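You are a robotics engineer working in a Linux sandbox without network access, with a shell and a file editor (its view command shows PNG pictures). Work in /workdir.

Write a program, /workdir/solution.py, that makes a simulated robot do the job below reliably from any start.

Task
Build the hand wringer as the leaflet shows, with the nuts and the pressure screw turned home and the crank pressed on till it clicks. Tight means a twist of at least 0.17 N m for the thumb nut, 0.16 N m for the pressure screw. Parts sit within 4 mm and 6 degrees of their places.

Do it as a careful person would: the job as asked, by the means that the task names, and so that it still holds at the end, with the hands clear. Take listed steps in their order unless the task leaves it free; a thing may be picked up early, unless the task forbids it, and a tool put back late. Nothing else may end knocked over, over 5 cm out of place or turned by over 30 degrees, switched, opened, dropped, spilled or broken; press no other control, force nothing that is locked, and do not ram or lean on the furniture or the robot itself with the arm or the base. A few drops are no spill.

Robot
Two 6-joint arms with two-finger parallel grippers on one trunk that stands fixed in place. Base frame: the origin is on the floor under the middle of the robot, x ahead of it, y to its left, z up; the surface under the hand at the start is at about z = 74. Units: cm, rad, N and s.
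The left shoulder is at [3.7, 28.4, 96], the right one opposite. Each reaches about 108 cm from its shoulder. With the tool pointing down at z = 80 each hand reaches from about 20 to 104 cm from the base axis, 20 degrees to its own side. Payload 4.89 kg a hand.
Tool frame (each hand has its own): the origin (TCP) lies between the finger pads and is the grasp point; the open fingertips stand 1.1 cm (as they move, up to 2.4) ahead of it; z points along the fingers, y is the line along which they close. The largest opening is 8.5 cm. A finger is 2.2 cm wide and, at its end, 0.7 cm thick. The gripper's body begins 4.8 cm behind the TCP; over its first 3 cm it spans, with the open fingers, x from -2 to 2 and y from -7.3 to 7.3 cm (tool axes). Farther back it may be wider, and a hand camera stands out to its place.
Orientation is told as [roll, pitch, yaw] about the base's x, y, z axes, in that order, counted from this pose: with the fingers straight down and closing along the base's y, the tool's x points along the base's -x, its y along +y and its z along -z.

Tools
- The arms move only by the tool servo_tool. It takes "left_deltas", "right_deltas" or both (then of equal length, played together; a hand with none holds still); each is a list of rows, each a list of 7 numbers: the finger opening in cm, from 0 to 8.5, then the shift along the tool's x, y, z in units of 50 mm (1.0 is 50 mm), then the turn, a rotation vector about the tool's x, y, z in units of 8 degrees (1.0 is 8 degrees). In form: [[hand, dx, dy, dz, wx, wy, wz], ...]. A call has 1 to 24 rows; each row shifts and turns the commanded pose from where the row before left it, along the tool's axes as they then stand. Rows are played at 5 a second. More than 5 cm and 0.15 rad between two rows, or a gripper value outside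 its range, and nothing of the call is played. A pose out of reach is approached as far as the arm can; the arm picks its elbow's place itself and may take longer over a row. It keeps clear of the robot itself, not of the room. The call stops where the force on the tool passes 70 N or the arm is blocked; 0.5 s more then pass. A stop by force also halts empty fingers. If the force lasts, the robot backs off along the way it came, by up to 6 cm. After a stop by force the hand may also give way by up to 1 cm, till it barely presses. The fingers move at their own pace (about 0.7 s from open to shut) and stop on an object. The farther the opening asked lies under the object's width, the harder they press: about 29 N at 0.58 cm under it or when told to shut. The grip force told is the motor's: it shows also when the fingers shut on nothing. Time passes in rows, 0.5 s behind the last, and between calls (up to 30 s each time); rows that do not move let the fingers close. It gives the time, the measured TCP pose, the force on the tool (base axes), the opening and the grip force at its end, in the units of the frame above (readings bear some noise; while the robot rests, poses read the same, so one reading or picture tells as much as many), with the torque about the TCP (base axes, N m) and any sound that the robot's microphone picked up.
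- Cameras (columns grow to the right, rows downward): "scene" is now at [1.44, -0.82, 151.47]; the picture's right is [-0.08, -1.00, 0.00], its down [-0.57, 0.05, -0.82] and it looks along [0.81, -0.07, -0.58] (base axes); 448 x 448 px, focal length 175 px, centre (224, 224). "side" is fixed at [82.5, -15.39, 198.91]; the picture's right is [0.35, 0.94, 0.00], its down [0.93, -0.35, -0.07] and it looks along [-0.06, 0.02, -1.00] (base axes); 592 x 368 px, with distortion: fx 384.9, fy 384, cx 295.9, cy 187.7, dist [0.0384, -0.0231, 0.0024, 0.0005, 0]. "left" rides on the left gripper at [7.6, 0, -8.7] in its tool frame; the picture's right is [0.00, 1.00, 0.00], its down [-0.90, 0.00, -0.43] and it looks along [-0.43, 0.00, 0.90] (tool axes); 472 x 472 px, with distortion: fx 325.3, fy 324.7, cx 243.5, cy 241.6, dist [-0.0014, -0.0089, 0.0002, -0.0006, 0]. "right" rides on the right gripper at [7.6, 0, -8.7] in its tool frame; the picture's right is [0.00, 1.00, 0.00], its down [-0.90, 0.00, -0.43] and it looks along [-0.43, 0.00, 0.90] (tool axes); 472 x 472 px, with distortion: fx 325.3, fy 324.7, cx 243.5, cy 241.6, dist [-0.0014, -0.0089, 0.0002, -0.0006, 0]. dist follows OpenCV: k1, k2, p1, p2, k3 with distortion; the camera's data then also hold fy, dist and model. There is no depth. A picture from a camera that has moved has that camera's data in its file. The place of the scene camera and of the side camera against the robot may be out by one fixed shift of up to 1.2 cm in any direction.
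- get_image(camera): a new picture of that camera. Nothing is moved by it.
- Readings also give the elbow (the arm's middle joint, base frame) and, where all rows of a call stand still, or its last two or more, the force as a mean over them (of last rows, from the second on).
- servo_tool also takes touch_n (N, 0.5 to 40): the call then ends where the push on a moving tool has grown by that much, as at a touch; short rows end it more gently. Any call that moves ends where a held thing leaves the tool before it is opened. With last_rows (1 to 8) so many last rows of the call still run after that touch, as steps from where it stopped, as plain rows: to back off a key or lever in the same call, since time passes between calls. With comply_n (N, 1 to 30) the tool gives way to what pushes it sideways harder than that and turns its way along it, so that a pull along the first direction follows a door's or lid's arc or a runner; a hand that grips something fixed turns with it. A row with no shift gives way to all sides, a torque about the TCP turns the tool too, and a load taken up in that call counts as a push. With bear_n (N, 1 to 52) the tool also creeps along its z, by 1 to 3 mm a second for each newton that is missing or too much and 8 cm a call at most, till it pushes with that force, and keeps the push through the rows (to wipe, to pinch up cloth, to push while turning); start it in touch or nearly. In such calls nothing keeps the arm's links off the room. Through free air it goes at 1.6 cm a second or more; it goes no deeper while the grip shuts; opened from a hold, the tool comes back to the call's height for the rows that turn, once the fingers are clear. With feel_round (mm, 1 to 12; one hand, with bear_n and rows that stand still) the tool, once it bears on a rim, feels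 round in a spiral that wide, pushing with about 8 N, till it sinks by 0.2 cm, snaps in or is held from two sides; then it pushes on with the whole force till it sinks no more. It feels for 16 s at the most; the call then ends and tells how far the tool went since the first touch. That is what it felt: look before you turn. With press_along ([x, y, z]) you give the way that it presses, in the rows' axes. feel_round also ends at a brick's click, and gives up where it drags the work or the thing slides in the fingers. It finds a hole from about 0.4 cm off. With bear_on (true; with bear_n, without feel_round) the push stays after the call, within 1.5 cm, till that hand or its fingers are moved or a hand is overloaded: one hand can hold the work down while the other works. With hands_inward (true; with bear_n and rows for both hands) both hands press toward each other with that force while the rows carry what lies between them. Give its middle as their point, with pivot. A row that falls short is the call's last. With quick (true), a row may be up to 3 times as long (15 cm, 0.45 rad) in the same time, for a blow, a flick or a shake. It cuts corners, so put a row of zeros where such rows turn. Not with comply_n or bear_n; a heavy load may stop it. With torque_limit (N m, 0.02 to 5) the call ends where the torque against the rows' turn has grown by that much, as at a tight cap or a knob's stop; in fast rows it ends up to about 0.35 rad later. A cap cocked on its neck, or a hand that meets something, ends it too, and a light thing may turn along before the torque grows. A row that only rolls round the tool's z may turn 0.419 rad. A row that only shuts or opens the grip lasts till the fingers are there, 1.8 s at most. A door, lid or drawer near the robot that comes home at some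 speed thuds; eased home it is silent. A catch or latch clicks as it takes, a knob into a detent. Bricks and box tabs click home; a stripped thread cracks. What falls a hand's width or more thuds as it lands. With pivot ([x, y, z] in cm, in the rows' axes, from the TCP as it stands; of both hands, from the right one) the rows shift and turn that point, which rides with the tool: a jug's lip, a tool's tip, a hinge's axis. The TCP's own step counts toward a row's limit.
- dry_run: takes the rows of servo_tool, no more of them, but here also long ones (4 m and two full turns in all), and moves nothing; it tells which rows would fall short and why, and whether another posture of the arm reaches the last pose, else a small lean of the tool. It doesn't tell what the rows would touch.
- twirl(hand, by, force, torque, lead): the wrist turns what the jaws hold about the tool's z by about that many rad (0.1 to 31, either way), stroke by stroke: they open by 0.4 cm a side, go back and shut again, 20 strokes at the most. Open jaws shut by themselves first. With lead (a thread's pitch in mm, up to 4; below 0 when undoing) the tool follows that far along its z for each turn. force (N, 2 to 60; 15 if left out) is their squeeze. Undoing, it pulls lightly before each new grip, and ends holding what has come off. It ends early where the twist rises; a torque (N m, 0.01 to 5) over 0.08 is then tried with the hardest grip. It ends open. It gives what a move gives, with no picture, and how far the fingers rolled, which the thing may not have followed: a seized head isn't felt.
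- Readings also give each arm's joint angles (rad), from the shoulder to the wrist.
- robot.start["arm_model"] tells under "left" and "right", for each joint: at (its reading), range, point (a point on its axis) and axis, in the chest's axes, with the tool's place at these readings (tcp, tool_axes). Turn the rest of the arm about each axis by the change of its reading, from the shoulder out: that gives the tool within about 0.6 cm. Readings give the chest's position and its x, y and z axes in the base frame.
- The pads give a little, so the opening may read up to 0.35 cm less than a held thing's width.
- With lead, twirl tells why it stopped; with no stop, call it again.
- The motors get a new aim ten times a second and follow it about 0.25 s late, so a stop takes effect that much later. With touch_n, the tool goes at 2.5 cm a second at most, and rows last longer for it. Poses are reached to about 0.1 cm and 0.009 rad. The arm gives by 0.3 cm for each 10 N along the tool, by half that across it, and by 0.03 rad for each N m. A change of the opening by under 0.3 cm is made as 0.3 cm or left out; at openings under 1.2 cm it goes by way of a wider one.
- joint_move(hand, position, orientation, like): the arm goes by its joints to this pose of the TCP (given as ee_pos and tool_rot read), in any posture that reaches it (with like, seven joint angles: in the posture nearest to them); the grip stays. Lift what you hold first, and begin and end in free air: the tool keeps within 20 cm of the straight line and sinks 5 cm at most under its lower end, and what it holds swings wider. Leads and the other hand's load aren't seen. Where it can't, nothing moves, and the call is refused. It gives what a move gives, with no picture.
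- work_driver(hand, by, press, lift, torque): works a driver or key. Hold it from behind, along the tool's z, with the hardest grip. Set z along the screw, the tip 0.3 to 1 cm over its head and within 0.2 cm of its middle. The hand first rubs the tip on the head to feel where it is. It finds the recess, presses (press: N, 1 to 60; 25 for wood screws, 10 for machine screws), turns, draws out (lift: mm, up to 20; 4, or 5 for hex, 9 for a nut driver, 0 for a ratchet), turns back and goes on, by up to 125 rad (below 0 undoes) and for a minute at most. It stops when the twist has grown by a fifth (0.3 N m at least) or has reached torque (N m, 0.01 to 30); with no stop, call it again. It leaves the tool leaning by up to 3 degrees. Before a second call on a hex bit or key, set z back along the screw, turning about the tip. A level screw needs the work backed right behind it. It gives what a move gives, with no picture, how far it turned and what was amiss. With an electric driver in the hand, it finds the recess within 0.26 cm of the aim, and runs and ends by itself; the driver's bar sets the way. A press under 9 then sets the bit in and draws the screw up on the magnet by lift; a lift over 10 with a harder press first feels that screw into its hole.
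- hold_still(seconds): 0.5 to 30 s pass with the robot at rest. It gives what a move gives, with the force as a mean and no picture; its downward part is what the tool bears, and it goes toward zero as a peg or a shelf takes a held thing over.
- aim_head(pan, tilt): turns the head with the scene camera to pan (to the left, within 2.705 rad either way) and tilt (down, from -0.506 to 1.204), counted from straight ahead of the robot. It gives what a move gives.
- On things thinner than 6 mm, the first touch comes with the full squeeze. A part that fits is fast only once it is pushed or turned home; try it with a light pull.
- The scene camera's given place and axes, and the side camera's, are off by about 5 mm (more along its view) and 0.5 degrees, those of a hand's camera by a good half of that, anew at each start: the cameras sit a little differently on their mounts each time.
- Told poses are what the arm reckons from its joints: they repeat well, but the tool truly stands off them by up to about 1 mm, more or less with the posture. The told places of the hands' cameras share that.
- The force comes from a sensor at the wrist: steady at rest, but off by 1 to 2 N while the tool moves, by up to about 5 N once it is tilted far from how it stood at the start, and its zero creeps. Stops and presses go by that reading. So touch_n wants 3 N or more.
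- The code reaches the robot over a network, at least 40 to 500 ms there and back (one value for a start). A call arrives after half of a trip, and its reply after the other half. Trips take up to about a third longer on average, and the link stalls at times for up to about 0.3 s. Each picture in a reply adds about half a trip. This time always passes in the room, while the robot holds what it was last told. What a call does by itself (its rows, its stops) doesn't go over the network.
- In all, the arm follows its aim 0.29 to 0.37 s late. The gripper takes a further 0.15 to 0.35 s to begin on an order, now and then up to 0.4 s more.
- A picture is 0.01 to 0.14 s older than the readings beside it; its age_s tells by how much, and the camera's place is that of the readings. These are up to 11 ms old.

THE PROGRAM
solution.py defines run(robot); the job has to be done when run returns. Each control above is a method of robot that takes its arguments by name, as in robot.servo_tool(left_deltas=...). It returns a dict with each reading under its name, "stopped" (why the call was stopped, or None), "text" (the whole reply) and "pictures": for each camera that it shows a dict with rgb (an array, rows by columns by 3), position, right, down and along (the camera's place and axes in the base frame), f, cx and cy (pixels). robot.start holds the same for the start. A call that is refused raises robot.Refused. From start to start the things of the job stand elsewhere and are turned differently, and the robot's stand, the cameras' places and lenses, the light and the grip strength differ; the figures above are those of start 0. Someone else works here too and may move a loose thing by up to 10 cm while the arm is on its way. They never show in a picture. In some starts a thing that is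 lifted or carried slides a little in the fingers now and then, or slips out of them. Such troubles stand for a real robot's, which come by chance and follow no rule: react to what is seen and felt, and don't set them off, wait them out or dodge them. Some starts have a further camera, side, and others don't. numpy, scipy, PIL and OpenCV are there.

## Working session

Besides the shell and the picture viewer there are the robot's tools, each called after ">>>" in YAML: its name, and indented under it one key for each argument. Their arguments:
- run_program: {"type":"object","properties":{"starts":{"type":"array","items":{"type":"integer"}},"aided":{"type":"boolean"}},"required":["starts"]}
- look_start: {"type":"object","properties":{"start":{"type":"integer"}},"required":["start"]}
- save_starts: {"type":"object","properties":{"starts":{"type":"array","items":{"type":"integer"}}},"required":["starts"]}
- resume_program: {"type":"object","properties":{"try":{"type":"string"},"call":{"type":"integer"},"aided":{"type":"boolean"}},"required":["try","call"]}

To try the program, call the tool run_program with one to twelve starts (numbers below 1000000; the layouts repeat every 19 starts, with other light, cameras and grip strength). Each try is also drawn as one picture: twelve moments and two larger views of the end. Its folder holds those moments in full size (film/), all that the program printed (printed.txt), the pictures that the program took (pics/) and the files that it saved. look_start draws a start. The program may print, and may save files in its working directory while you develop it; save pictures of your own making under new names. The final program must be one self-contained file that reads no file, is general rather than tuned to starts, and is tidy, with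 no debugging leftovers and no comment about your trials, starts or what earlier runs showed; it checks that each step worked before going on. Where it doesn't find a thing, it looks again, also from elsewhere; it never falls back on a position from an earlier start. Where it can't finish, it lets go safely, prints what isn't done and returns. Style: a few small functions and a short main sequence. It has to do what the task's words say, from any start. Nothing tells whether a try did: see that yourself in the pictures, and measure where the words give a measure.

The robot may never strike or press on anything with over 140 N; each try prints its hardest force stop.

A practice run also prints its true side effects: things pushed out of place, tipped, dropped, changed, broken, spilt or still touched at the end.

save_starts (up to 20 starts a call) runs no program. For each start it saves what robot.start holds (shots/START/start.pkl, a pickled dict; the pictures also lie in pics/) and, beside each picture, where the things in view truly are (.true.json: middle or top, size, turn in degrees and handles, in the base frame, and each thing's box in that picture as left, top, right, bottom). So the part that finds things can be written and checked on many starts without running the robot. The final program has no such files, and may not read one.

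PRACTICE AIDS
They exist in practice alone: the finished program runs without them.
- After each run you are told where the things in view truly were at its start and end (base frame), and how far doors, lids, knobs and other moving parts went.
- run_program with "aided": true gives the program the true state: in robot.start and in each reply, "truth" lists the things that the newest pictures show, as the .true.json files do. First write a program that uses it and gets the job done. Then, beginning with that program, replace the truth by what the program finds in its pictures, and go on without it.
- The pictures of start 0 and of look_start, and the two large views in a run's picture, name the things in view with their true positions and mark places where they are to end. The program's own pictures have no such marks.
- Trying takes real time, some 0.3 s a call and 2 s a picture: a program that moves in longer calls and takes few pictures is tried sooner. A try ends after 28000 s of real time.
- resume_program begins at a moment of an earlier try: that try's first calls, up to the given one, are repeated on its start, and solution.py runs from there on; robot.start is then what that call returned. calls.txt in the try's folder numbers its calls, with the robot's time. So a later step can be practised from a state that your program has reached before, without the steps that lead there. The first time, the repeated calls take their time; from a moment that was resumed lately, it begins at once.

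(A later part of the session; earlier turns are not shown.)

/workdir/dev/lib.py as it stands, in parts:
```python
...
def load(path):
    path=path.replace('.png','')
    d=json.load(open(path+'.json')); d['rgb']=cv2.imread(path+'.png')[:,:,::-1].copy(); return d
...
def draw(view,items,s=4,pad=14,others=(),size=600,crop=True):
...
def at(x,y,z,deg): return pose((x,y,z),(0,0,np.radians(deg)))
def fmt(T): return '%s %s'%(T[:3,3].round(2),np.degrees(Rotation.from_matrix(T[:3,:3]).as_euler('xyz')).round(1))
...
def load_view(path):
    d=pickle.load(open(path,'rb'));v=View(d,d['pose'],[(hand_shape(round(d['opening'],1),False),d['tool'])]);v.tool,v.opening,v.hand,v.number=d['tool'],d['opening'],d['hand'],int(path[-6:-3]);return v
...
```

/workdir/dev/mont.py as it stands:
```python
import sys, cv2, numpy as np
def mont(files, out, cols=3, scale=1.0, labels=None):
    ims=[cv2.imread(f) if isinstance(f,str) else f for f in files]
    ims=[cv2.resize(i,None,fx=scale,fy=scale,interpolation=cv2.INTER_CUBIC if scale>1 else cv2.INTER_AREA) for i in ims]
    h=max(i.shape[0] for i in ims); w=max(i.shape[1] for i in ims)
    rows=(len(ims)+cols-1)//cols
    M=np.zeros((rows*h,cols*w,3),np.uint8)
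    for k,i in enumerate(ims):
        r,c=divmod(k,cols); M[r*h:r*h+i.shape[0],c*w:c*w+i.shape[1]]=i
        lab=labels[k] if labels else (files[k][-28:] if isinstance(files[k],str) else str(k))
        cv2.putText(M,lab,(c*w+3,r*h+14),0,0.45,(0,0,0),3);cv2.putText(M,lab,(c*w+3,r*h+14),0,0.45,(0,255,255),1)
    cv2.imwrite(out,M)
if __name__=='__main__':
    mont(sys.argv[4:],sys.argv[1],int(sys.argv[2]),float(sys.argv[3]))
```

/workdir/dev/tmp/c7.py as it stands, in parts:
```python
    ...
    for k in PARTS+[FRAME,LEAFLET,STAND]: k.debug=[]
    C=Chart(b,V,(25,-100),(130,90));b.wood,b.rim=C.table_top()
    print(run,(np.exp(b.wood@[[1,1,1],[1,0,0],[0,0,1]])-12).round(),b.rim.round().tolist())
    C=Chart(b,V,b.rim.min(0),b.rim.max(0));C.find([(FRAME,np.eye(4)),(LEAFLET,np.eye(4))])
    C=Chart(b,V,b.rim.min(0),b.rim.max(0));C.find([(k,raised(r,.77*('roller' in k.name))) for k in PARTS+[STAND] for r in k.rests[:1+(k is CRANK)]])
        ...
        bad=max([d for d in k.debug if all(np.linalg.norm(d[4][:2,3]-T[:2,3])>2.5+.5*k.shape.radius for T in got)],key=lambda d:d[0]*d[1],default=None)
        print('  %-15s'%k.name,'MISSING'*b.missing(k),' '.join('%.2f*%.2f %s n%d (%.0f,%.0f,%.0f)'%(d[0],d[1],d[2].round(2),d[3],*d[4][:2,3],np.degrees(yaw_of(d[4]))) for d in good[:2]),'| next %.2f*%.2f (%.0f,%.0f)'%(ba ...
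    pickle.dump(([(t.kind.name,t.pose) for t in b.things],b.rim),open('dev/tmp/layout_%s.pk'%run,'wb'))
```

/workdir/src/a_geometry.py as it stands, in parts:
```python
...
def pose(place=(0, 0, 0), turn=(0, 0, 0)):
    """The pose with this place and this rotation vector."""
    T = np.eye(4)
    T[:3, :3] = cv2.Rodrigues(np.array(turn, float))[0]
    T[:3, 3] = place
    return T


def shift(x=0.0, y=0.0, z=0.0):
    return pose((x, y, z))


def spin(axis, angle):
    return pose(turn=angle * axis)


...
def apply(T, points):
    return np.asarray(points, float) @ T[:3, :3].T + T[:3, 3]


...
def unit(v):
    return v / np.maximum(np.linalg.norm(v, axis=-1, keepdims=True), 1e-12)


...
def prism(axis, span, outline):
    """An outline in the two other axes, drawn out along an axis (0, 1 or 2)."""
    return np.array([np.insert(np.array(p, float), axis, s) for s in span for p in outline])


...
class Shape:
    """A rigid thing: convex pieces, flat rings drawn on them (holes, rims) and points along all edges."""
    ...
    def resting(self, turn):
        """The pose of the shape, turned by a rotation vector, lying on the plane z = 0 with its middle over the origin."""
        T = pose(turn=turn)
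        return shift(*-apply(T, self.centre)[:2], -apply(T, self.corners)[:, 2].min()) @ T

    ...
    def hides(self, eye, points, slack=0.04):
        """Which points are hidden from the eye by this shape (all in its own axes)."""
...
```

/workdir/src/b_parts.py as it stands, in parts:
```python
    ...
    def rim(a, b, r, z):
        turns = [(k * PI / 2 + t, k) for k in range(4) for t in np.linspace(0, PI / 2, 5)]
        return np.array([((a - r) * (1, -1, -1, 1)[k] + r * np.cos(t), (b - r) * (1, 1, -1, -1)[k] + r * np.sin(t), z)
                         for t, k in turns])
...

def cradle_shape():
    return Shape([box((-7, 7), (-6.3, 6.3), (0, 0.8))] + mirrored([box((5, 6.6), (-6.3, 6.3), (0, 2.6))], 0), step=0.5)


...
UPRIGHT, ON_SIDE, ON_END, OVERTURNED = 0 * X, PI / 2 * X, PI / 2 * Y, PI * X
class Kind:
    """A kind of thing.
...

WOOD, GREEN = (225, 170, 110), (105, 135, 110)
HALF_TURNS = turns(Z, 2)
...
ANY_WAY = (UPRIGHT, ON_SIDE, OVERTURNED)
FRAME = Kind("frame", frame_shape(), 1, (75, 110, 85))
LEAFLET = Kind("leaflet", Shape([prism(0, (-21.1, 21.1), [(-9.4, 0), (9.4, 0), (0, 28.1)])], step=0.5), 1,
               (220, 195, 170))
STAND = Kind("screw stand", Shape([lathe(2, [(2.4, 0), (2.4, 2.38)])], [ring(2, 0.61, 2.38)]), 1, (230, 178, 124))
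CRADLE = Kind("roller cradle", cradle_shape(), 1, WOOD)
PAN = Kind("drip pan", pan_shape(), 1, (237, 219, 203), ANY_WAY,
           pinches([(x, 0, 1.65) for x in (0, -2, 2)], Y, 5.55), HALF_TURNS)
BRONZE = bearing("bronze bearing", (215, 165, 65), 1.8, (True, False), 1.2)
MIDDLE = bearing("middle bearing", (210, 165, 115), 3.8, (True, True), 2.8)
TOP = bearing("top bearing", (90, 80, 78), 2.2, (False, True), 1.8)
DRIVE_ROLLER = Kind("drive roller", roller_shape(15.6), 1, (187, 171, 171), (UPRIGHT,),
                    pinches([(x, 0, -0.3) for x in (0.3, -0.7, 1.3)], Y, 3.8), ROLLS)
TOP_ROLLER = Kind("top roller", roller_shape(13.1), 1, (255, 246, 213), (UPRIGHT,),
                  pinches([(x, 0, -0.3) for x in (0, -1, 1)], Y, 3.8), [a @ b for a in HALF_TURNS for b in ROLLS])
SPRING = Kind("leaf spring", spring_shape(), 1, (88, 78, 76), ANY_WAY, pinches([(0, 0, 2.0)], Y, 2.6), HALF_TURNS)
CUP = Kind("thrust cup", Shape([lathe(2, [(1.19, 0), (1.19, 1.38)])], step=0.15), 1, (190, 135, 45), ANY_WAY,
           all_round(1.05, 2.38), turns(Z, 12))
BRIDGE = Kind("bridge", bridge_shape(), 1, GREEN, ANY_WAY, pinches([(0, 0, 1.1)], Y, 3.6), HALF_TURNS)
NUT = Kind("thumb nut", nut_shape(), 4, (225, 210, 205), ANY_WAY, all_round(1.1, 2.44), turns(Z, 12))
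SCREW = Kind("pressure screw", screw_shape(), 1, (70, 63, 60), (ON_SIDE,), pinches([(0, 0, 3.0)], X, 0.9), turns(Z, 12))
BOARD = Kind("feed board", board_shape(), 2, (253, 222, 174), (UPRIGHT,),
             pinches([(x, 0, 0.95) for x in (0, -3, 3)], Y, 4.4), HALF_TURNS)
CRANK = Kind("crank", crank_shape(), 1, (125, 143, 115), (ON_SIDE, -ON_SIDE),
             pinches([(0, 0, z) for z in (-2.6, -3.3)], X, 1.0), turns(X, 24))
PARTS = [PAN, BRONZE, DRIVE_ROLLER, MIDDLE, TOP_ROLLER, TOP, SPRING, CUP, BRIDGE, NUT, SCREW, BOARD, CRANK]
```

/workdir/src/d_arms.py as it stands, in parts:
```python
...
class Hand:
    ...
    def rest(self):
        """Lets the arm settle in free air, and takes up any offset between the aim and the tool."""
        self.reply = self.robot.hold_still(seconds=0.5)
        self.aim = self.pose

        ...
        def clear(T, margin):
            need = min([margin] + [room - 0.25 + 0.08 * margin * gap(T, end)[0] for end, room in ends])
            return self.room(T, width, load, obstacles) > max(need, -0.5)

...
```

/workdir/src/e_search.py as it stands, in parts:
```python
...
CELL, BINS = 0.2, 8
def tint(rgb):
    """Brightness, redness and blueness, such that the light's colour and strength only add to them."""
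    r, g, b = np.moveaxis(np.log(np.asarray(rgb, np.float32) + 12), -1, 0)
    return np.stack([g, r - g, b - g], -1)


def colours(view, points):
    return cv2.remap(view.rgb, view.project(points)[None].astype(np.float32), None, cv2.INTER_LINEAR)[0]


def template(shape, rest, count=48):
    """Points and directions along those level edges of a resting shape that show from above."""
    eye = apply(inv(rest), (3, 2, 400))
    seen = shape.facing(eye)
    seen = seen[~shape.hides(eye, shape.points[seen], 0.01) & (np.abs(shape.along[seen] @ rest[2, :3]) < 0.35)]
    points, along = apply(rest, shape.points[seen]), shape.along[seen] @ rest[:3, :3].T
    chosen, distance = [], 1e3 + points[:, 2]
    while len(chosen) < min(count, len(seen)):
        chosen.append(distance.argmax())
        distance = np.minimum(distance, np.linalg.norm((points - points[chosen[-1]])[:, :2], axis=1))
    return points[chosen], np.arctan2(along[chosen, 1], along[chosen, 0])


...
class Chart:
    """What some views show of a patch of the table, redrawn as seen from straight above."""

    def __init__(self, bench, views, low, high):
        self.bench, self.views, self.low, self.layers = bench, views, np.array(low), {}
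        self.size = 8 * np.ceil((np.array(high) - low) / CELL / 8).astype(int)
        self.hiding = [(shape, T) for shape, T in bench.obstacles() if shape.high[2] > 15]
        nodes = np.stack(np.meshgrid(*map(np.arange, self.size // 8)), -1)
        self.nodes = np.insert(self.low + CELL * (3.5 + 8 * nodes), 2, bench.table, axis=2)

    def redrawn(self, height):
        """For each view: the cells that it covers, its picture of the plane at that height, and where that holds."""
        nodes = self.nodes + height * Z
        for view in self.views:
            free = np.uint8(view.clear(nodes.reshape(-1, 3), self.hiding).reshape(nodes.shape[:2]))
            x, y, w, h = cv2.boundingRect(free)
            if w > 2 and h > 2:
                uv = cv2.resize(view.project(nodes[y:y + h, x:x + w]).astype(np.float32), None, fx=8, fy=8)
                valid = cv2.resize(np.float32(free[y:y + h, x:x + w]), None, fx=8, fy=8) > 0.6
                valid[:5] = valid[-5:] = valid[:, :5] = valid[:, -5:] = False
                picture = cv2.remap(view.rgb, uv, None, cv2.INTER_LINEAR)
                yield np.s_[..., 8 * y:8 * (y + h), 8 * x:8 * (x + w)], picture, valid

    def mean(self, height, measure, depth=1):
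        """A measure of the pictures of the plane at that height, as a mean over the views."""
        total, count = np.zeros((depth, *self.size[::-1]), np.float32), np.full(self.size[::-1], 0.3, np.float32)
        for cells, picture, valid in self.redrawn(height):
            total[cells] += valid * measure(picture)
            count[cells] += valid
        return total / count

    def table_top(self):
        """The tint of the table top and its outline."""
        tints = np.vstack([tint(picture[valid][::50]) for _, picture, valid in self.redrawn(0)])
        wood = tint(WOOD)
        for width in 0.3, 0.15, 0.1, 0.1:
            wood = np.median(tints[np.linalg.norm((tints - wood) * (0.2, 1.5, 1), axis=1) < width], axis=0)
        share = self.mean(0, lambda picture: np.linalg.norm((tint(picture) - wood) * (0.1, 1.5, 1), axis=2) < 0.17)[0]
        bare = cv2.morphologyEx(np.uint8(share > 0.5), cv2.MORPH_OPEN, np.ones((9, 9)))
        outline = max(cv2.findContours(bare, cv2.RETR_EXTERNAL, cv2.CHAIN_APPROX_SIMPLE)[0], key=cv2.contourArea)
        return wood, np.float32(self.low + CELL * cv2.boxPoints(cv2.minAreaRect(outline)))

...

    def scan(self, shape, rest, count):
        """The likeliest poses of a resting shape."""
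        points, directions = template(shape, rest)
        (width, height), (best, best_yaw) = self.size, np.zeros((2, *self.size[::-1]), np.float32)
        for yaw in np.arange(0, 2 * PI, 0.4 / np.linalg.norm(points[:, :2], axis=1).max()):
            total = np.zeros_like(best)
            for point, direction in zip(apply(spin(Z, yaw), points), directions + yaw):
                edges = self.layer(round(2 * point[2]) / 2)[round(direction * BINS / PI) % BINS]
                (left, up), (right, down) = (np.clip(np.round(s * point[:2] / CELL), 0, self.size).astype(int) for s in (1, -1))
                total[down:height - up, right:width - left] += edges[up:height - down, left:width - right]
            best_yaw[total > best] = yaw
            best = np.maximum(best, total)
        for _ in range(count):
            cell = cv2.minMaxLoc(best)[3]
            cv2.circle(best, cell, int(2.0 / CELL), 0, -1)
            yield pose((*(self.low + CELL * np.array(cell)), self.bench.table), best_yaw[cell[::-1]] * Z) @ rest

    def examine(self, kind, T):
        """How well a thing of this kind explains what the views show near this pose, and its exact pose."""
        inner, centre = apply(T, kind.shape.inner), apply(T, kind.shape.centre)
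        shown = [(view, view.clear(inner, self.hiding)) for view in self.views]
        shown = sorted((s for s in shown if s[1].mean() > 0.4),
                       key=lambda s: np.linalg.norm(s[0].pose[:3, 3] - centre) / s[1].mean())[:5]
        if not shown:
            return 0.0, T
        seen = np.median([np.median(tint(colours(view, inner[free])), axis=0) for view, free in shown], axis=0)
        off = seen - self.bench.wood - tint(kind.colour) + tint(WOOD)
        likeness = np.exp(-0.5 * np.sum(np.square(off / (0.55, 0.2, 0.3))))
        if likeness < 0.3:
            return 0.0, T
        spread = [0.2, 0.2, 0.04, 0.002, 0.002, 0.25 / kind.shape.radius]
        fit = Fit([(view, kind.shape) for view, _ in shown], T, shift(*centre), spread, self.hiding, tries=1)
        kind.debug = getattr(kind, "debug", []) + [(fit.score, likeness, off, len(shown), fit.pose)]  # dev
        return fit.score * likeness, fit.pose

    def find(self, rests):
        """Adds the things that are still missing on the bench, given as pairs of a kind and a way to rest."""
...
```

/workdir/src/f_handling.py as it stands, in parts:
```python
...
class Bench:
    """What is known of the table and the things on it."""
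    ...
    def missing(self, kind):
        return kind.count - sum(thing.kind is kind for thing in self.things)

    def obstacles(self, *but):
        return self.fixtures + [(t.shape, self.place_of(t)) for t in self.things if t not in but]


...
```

View /workdir/dev/tmp/m.png

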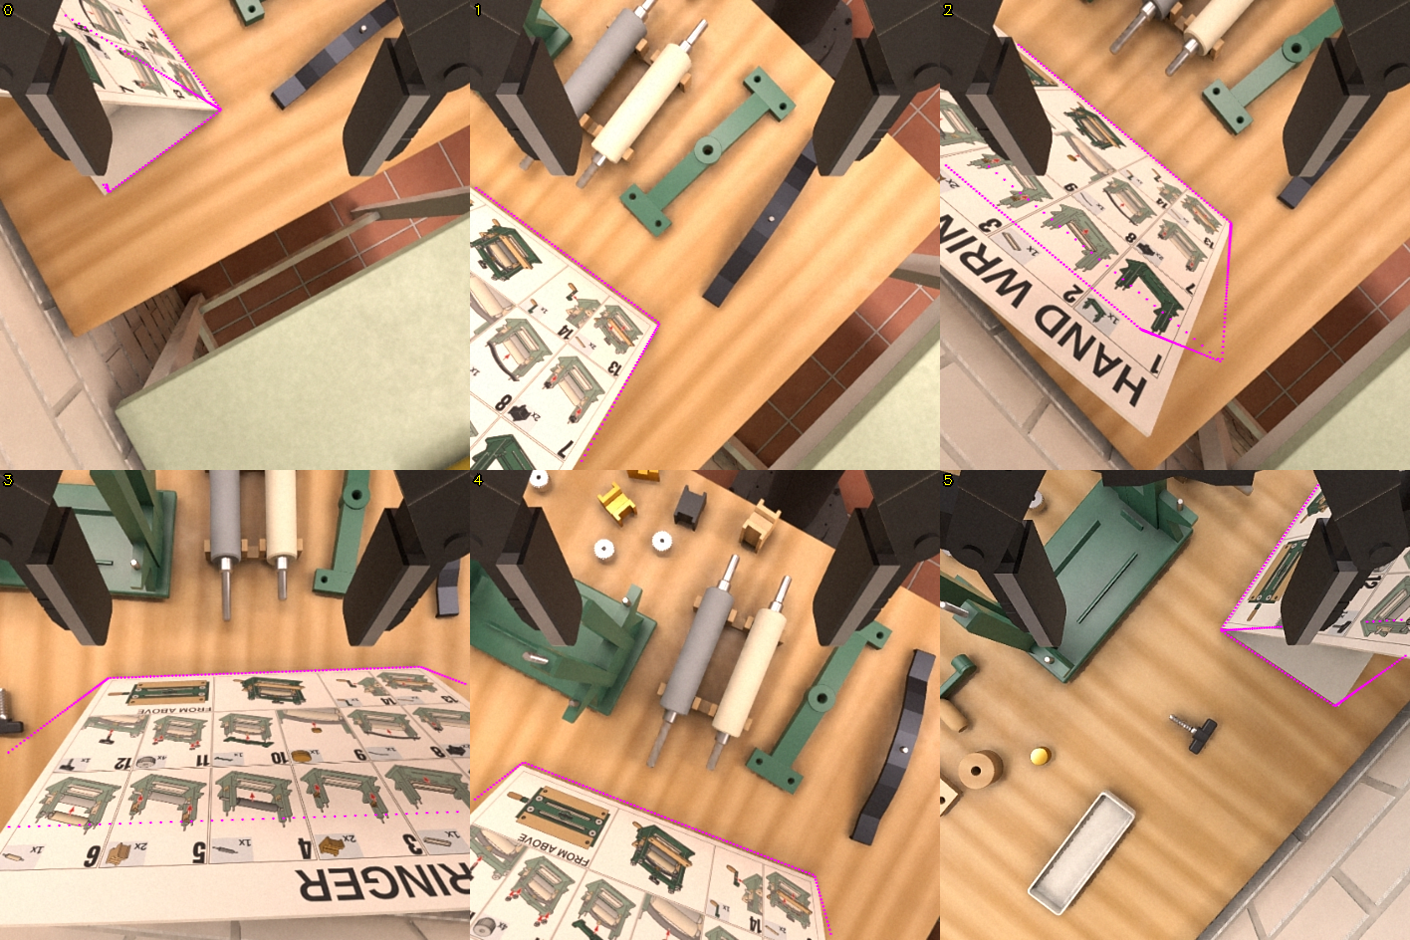

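```bash
cd /workdir; cat > dev/tmp/c8.py <<'E'
exec(open('/workdir/dev/lib.py').read())
class R: start=pickle.load(open('shots/0/start.pkl','rb'))
V=[load_view(p) for p in sorted(glob.glob('runs/023_start2/views/*.pk'))[6:30]]
T=at(95.26,9.72,74,-82)
def ray(v,u,w):
    d=np.array([(u-v.middle[0])/v.focal[0],(w-v.middle[1])/v.focal[1],1]);return apply(inv(T),v.pose[:3,3]),T[:3,:3].T@unit(v.pose[:3,:3]@d)
o,d=ray(V[8],471-(1148-940),471-435);print(o+d*(-21.1-o[0])/d[0])
W=[V[k] for k in (3,7,8,9,10,20)]
best=[]
for y in np.arange(4,11,.5):
  for z in np.arange(24,30,.5):
    S=Shape([prism(0,(-21.1,21.1),[(-9.4,0),(-9.3,0),(y,z)]),box((-21.1,21.1),(-9.4,9.6),(0,.1))],step=1)
    f=Fit([(v,S) for v in W],T,T,[.1,.1,.1,.002,.002,.002],tries=1);best.append((f.score,y,z))
print(sorted(best)[-4:])
E
python3 dev/tmp/c8.py
```

```text
[-21.1          5.70492163  26.45329996]
[(np.float64(0.5074955197155889), np.float64(6.0), np.float64(29.0)), (np.float64(0.5116841575753456), np.float64(5.5), np.float64(27.5)), (np.float64(0.5160874047272604), np.float64(6.5), np.float64(29.5)), (np.float64(0.5538635027333676), np.float64(6.5), np.float64(29.0))]
```

```bash
cd /workdir; python3 - <<'E'
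p='/workdir/src/b_parts.py';s=open(p).read()
s=s.replace('''LEAFLET = Kind("leaflet", Shape([prism(0, (-21.1, 21.1), [(-9.4, 0), (9.4, 0), (0, 28.1)])], step=0.5), 1,
               (220, 195, 170))''','''LEAFLET = Kind("leaflet", leaflet_shape(), 1, (220, 195, 170))''')
s=s.replace('''def cradle_shape():''','''def leaflet_shape():
    card = prism(0, (-21.1, 21.1), [(-9.4, 0), (-7.4, 0), (6.0, 27.5)])
    return Shape([card, box((-21.1, 21.1), (-9.3, 9.6), (0, 0.1))], step=0.5)


def cradle_shape():''')
open(p,'w').write(s)
p='/workdir/src/e_search.py';s=open(p).read()
a=s.index('    def __init__(self, bench, views, low, high):');b=s.index('    def redrawn')
s=s[:a]+'''    def __init__(self, bench, views, outlines):
        self.bench, self.views, self.low, self.layers = bench, views, np.vstack(outlines).min(0), {}
        self.size = 8 * np.ceil((np.vstack(outlines).max(0) - self.low) / CELL / 8).astype(int)
        self.inside = self.mask(outlines, 7)
        self.hiding = [(shape, T) for shape, T in bench.obstacles() if shape.high[2] > 15]
        nodes = np.stack(np.meshgrid(*map(np.arange, self.size // 8)), -1)
        self.nodes = np.insert(self.low + CELL * (3.5 + 8 * nodes), 2, bench.table, axis=2)

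    def mask(self, outlines, border):
        cells = np.zeros(self.size[::-1], np.uint8)
        for outline in outlines:
            cv2.fillConvexPoly(cells, np.int32((outline - self.low) / CELL), 1)
        return cv2.erode(cells, np.ones((border, border)), borderValue=0)

    def patches(self, cells, width):
        """The rectangles round those patches of cells that are wider than this, the largest first."""
        cells = cv2.morphologyEx(np.uint8(cells), cv2.MORPH_OPEN, np.ones((int(width / CELL),) * 2))
        contours = sorted(cv2.findContours(cells, cv2.RETR_EXTERNAL, cv2.CHAIN_APPROX_SIMPLE)[0], key=cv2.contourArea)
        return [np.float32(self.low + CELL * cv2.boxPoints(cv2.minAreaRect(c))) for c in contours[::-1]]

'''+s[b:]
a=s.index('        bare = cv2.morphologyEx');b=s.index('    def scan(')
s=s[:a]+'''        rim = self.patches(share > 0.5, 2)[0]
        bulky = self.patches((share < 0.6) & self.mask([rim], 9), 7)
        return wood, rim, [patch + 4 * unit(patch - patch.mean(0)) for patch in bulky]

    def layer(self, height):
        """For each direction and cell: how clearly the views agree on an edge at that height."""
        if height not in self.layers:
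            self.layers[height] = self.mean(height, clear_edges, BINS) * self.inside
        return self.layers[height]

'''+s[b:]
s=s.replace('"""The tint of the table top and its outline."""','"""The tint of the table top, its outline, and the outlines of the bulky things on it."""')
s=s.replace('''    seen = seen[~shape.hides(eye, shape.points[seen], 0.01) & (np.abs(shape.along[seen] @ rest[2, :3]) < 0.35)]
''','''    seen = seen[~shape.hides(eye, shape.points[seen], 0.01) & (np.abs(shape.along[seen] @ rest[2, :3]) < 0.35)
                & (apply(rest, shape.points[seen])[:, 2] < 9)]
''').replace("those level edges","those low and level edges")
open(p,'w').write(s)
p='/workdir/dev/tmp/c7.py';s=open(p).read()
s=s.replace("C=Chart(b,V,(25,-100),(130,90));b.wood,b.rim=C.table_top()","C=Chart(b,V,[np.array([(25,-100),(140,-100),(140,90),(25,90)])]);b.wood,b.rim,bulky=C.table_top()")
s=s.replace("C=Chart(b,V,b.rim.min(0),b.rim.max(0));C.find([(FRAME","C=Chart(b,V,bulky);C.find([(FRAME").replace("C=Chart(b,V,b.rim.min(0),b.rim.max(0))","C=Chart(b,V,[b.rim])")
s=s.replace("""        print('  %-15s'""","""        if b.missing(k) or k in (FRAME,LEAFLET,DRIVE_ROLLER) or min(d[0]*d[1] for d in good)<.43 or (bad and bad[0]*bad[1]>.6*min(d[0]*d[1] for d in good)): print('  %-15s'""").replace("good[:2]","sorted(good,key=lambda d:d[0]*d[1])[:1]")
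open(p,'w').write(s)
E
cat > dev/par.sh <<'E'
#!/bin/bash
# par.sh script args... : run script once per arg, 2 at a time, outputs kept together
s=$1; shift
printf '%s\n' "$@" | OMP_NUM_THREADS=1 OPENBLAS_NUM_THREADS=1 xargs -P2 -I{} sh -c "python3 $s {} > /tmp/par_\$\$.txt 2>&1; cat /tmp/par_\$\$.txt; rm /tmp/par_\$\$.txt"
E
chmod +x dev/par.sh; dev/par.sh dev/tmp/c7.py 023_start{0,2,6,8,16,18}
```

```text
023_start0 [206. 165. 115.] [[58.0, 52.0], [58.0, -80.0], [130.0, -80.0], [130.0, 52.0]]
time 33
  frame            0.44*0.90 [-0.16  0.07 -0.02] n5 (88,-12,-91) 
  leaflet          0.68*0.99 [-0.05 -0.02  0.  ] n3 (117,13,-88) | next 0.23*0.41 (98,10)
  drive roller     0.46*0.97 [ 0.01 -0.02 -0.07] n5 (80,8,2) 
  crank           MISSING  | next 0.32*0.48 (70,-45)
023_start2 [223. 170. 116.] [[43.0, -85.0], [115.0, -85.0], [115.0, 47.0], [43.0, 47.0]]
time 35
  frame            0.53*0.96 [-0.1   0.04 -0.01] n5 (71,-19,-88) 
  leaflet          0.45*0.98 [-0.11 -0.   -0.02] n5 (95,11,-82) | next 0.29*0.41 (77,5)
  drive roller     0.46*0.96 [-0.04 -0.04 -0.06] n5 (65,1,7) | next 0.24*0.35 (70,-82)
  pressure screw   0.39*0.97 [-0.1   0.01 -0.04] n5 (91,-26,97) | next 0.32*0.33 (72,-44)
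  crank           MISSING  | next 0.36*0.53 (98,-49)
023_start6 [203. 158. 102.] [[38.0, 47.0], [38.0, -85.0], [110.0, -85.0], [110.0, 47.0]]
time 33
  frame            0.47*0.88 [-0.17  0.08 -0.03] n5 (78,-24,178) 
  leaflet          0.51*0.98 [-0.1  -0.01 -0.01] n5 (93,8,-93) | next 0.30*0.51 (74,5)
  bronze bearing  MISSING 0.59*0.87 [-0.1   0.05 -0.13] n4 (52,-29,69) | next 0.56*0.39 (42,3)
  drive roller     0.45*0.96 [-0.06 -0.03 -0.07] n5 (60,2,-0) 
  crank           MISSING  | next 0.35*0.45 (53,-45)
023_start8 [217. 166. 105.] [[38.0, -85.0], [110.0, -85.0], [110.0, 47.0], [38.0, 47.0]]
time 37
  frame            0.52*0.97 [ 0.05  0.05 -0.01] n5 (72,-22,3) 
  leaflet          0.60*0.97 [-0.13 -0.01 -0.  ] n5 (97,10,-91) | next 0.27*0.47 (78,7)
  bronze bearing   0.52*0.79 [-0.02  0.06 -0.18] n5 (67,-4,-119) | next 0.28*0.34 (46,-25)
  drive roller     0.48*0.95 [-0.12 -0.03 -0.05] n5 (58,2,1) 
  pressure screw   0.46*0.85 [ 0.31  0.   -0.03] n5 (74,-43,168) 
  crank           MISSING  | next 0.32*0.46 (49,-36)
023_start16 [217. 168. 108.] [[48.0, -80.0], [120.0, -80.0], [120.0, 53.0], [48.0, 53.0]]
time 32
  frame            0.52*0.87 [-0.14  0.09 -0.01] n5 (80,-14,-90) 
  leaflet          0.61*0.99 [ 0.01 -0.02 -0.01] n3 (105,16,-97) 
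  bronze bearing  MISSING 0.65*0.86 [ 0.22 -0.06  0.07] n5 (62,-1,171) | next 0.23*0.38 (62,-29)
  drive roller     0.52*0.97 [-0.04 -0.04 -0.05] n5 (71,7,4) 
  crank           MISSING  | next 0.36*0.48 (59,-43)
023_start18 [184. 137.  86.] [[38.0, -65.0], [110.0, -65.0], [110.0, 67.0], [38.0, 67.0]]
time 30
  frame            0.48*0.95 [-0.08  0.06 -0.  ] n5 (68,1,84) 
  leaflet          0.42*0.97 [ 0.13 -0.02  0.02] n5 (90,21,-89) | next 0.21*0.47 (71,21)
  bronze bearing  MISSING 0.62*0.86 [ 0.3  -0.02  0.  ] n5 (47,16,-118) | next 0.65*0.36 (42,2)
  drive roller     0.48*0.97 [ 0.06 -0.04 -0.04] n5 (59,22,-1) 
  pressure screw  MISSING  | next 0.30*0.39 (69,-20)
  crank           MISSING  | next 0.31*0.49 (49,-30)
```

```bash
cd /workdir; python3 - <<'E'
p='/workdir/src/e_search.py';s=open(p).read()
s=s.replace("np.median([np.median(tint(colours(view, inner[free])), axis=0) for view, free in shown], axis=0)","np.mean([tint(colours(view, inner[free])).mean(0) for view, free in shown], axis=0)")
s=s.replace("(0.55, 0.2, 0.3)","(0.9, 0.25, 0.45)")
open(p,'w').write(s)
p='/workdir/src/b_parts.py';s=open(p).read()
s=s.replace("(125, 143, 115)","(165, 155, 115)")
open(p,'w').write(s)
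p='/workdir/dev/tmp/c7.py';s=open(p).read()
s=s.replace("b.rim),open","b.rim,[(k.name,d[2]+tint(k.colour)) for k in [FRAME,LEAFLET,STAND]+PARTS for d in k.debug if any(d[4] is t.pose for t in b.things)]),open").replace("k in (FRAME,LEAFLET,DRIVE_ROLLER) or ","")
open(p,'w').write(s)
E
dev/par.sh dev/tmp/c7.py 023_start{0,2,6,8,16,18} | grep -v time; cat > dev/tmp/c9.py <<'E'
import pickle,glob,numpy as np,collections
D=collections.defaultdict(list)
for f in glob.glob('dev/tmp/layout_*.pk'):
    for n,c in pickle.load(open(f,'rb'))[2]: D[n].append(c)
for n,c in D.items():
    c=np.array(c);m=(c.max(0)+c.min(0)+2*c.mean(0))/4;print('%-15s'%n,len(c),(np.exp([m[0]+m[1],m[0],m[0]+m[2]])-12).round(),np.abs(c-m).max(0).round(2))
E
python3 dev/tmp/c9.py
```

```text
023_start2 [223. 170. 116.] [[43.0, -85.0], [115.0, -85.0], [115.0, 47.0], [43.0, 47.0]]
  pressure screw   0.39*0.97 [ 0.06  0.04 -0.08] n5 (91,-26,97) | next 0.32*0.68 (72,-44)
  crank            0.53*0.97 [-0.04  0.04 -0.07] n5 (67,-39,-4) | next 0.37*0.94 (98,-46)
023_start0 [206. 165. 115.] [[58.0, 52.0], [58.0, -80.0], [130.0, -80.0], [130.0, 52.0]]
  frame            0.44*0.93 [-0.16  0.08 -0.02] n5 (88,-12,-91) 
  crank            0.51*0.94 [-0.1   0.07 -0.09] n5 (87,-31,12) | next 0.32*0.93 (70,-45)
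023_start6 [203. 158. 102.] [[38.0, 47.0], [38.0, -85.0], [110.0, -85.0], [110.0, 47.0]]
  frame            0.47*0.91 [-0.15  0.1  -0.03] n5 (78,-24,178) 
  crank            0.47*0.96 [-0.    0.06 -0.07] n5 (64,-36,1) | next 0.35*0.91 (53,-45)
023_start8 [217. 166. 105.] [[38.0, -85.0], [110.0, -85.0], [110.0, 47.0], [38.0, 47.0]]
  bronze bearing   0.52*0.79 [-0.23  0.1  -0.23] n5 (67,-4,-119) | next 0.28*0.62 (46,-25)
023_start16 [217. 168. 108.] [[48.0, -80.0], [120.0, -80.0], [120.0, 53.0], [48.0, 53.0]]
023_start18 [184. 137.  86.] [[38.0, -65.0], [110.0, -65.0], [110.0, 67.0], [38.0, 67.0]]
  leaflet          0.42*0.99 [ 0.05 -0.02 -0.  ] n5 (90,21,-89) | next 0.21*0.81 (71,21)
  pressure screw  MISSING  | next 0.30*0.72 (69,-20)
  crank            0.48*0.94 [-0.08  0.07 -0.08] n5 (64,-15,-1) | next 0.34*0.91 (51,-25)
frame           6 [ 77. 102.  77.] [0.13 0.02 0.01]
leaflet         6 [201. 179. 151.] [0.13 0.02 0.03]
screw stand     6 [188. 139.  88.] [0.15 0.01 0.02]
drip pan        6 [231. 214. 191.] [0.09 0.03 0.03]
bronze bearing  12 [202. 151.  56.] [0.16 0.07 0.19]
drive roller    6 [171. 161. 150.] [0.08 0.01 0.01]
middle bearing  12 [219. 173. 118.] [0.06 0.02 0.02]
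top roller      6 [251. 229. 192.] [0.08 0.02 0.01]
top bearing     12 [90. 80. 72.] [0.15 0.01 0.02]
leaf spring     6 [74. 68. 67.] [0.09 0.03 0.03]
thrust cup      6 [207. 157.  63.] [0.1  0.04 0.11]
bridge          6 [102. 130. 102.] [0.11 0.02 0.03]
thumb nut       24 [209. 191. 175.] [0.24 0.05 0.05]
pressure screw  5 [88. 77. 67.] [0.11 0.01 0.01]
feed board      12 [254. 217. 159.] [0.08 0.07 0.04]
crank           6 [172. 153. 104.] [0.1  0.01 0.01]
```

```bash
cd /workdir; cat > dev/tmp/c10.py <<'E'
exec(open('/workdir/dev/lib.py').read())
V=[load_view(p) for p in sorted(glob.glob('runs/023_start18/views/*.pk'))[6:30]]
L=pickle.load(open('dev/tmp/layout_023_start18.pk','rb'))[0]
T=[T for n,T in L if n=='screw stand'][0];print(fmt(T))
W=[v for v in V if v.clear(apply(T,[[0,0,3]]))[0]]
best=max((Fit([(v,SCREW.shape) for v in W],T@shift(z=z)@spin(Z,a),T,[.1,.1,.3,.01,.01,.15],[(STAND.shape,T)]) for a in np.arange(0,3.1,.4) for z in (0.2,1)),key=lambda f:f.score)
print(best.score,fmt(inv(T)@best.pose))
mont([draw(v,[(STAND.shape,T),(SCREW.shape,best.pose)],pad=25,size=300) for v in W[:5]],'dev/tmp/m.png',5)
E
python3 dev/tmp/c10.py
```

```text
[ 78.13 -29.51  73.97] [-0.  -0.  95.4]
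0.08590829344584013 [ 0.05 -0.1   0.07] [ 0.3 -0.2 56.5]
```

View /workdir/dev/tmp/m.png

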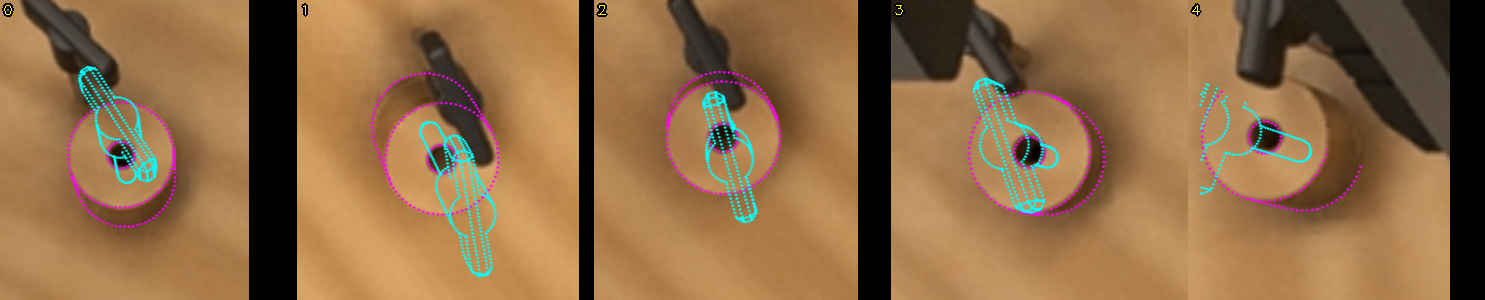

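```bash
cd /workdir; python3 - <<'E'
p='/workdir/src/b_parts.py';s=open(p).read()
for a,b in [("(75, 110, 85)","(77, 102, 77)"),("(220, 195, 170)","(201, 179, 151)"),("(230, 178, 124)","(188, 139, 88)"),("(237, 219, 203)","(231, 214, 191)"),("(215, 165, 65)","(202, 151, 56)"),("(187, 171, 171)","(171, 161, 150)"),("(210, 165, 115)","(219, 173, 118)"),("(255, 246, 213)","(251, 229, 192)"),("(90, 80, 78)","(90, 80, 72)"),("(88, 78, 76)","(74, 68, 67)"),("(190, 135, 45)","(207, 157, 63)"),("1, GREEN,","1, (102, 130, 102),"),("(225, 210, 205)","(209, 191, 175)"),("(70, 63, 60), (ON_SIDE,)","(88, 77, 67), (ON_SIDE, UPRIGHT)"),("(253, 222, 174)","(254, 217, 159)"),("(165, 155, 115)","(172, 153, 104)"),("WOOD, GREEN = (225, 170, 110), (105, 135, 110)","WOOD = (225, 170, 110)")]:
    assert a in s,a; s=s.replace(a,b)
open(p,'w').write(s)
p='/workdir/src/e_search.py';s=open(p).read()
s=s.replace("(0.9, 0.25, 0.45)","(0.5, 0.13, 0.3)")
open(p,'w').write(s)
E
cat > dev/tmp/c10.py <<'E'
exec(open('/workdir/dev/lib.py').read())
class R: start=pickle.load(open('shots/0/start.pkl','rb'))
V=[load_view(p) for p in sorted(glob.glob('runs/023_start18/views/*.pk'))[6:30]]
b=Bench(R);C=Chart(b,V,[np.array([(25,-100),(140,-100),(140,90),(25,90)])]);b.wood,b.rim,bulky=C.table_top()
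C=Chart(b,V,[np.array([(68,-40),(90,-40),(90,-20),(68,-20)])])
R=[(*C.examine(SCREW,T),k) for k,r in enumerate([SCREW.shape.resting(t) for t in (UPRIGHT,OVERTURNED,ON_SIDE,ON_END)]) for T in C.scan(SCREW.shape,r,3)]
for m,T,k in sorted(R,key=lambda r:-r[0])[:4]: print(round(m,2),k,fmt(T))
T=max(R,key=lambda r:r[0])[1]
W=[v for v in V if v.clear(apply(T,[[0,0,3]]))[0]]
mont([draw(v,[(SCREW.shape,T)],pad=25,size=300) for v in W[:5]],'dev/tmp/m.png',5)
E
python3 dev/tmp/c10.py
```

```text
0.36 0 [ 74.64 -27.18  73.99] [  0.    0.  164.6]
0.09 0 [ 76.54 -27.27  74.01] [-0.   0.  12.1]
0.07 0 [ 72.82 -27.07  74.01] [  0.    0.  164.3]
0.07 3 [ 80.04 -26.75  76.5 ] [-117.6   90.    61.3]
```

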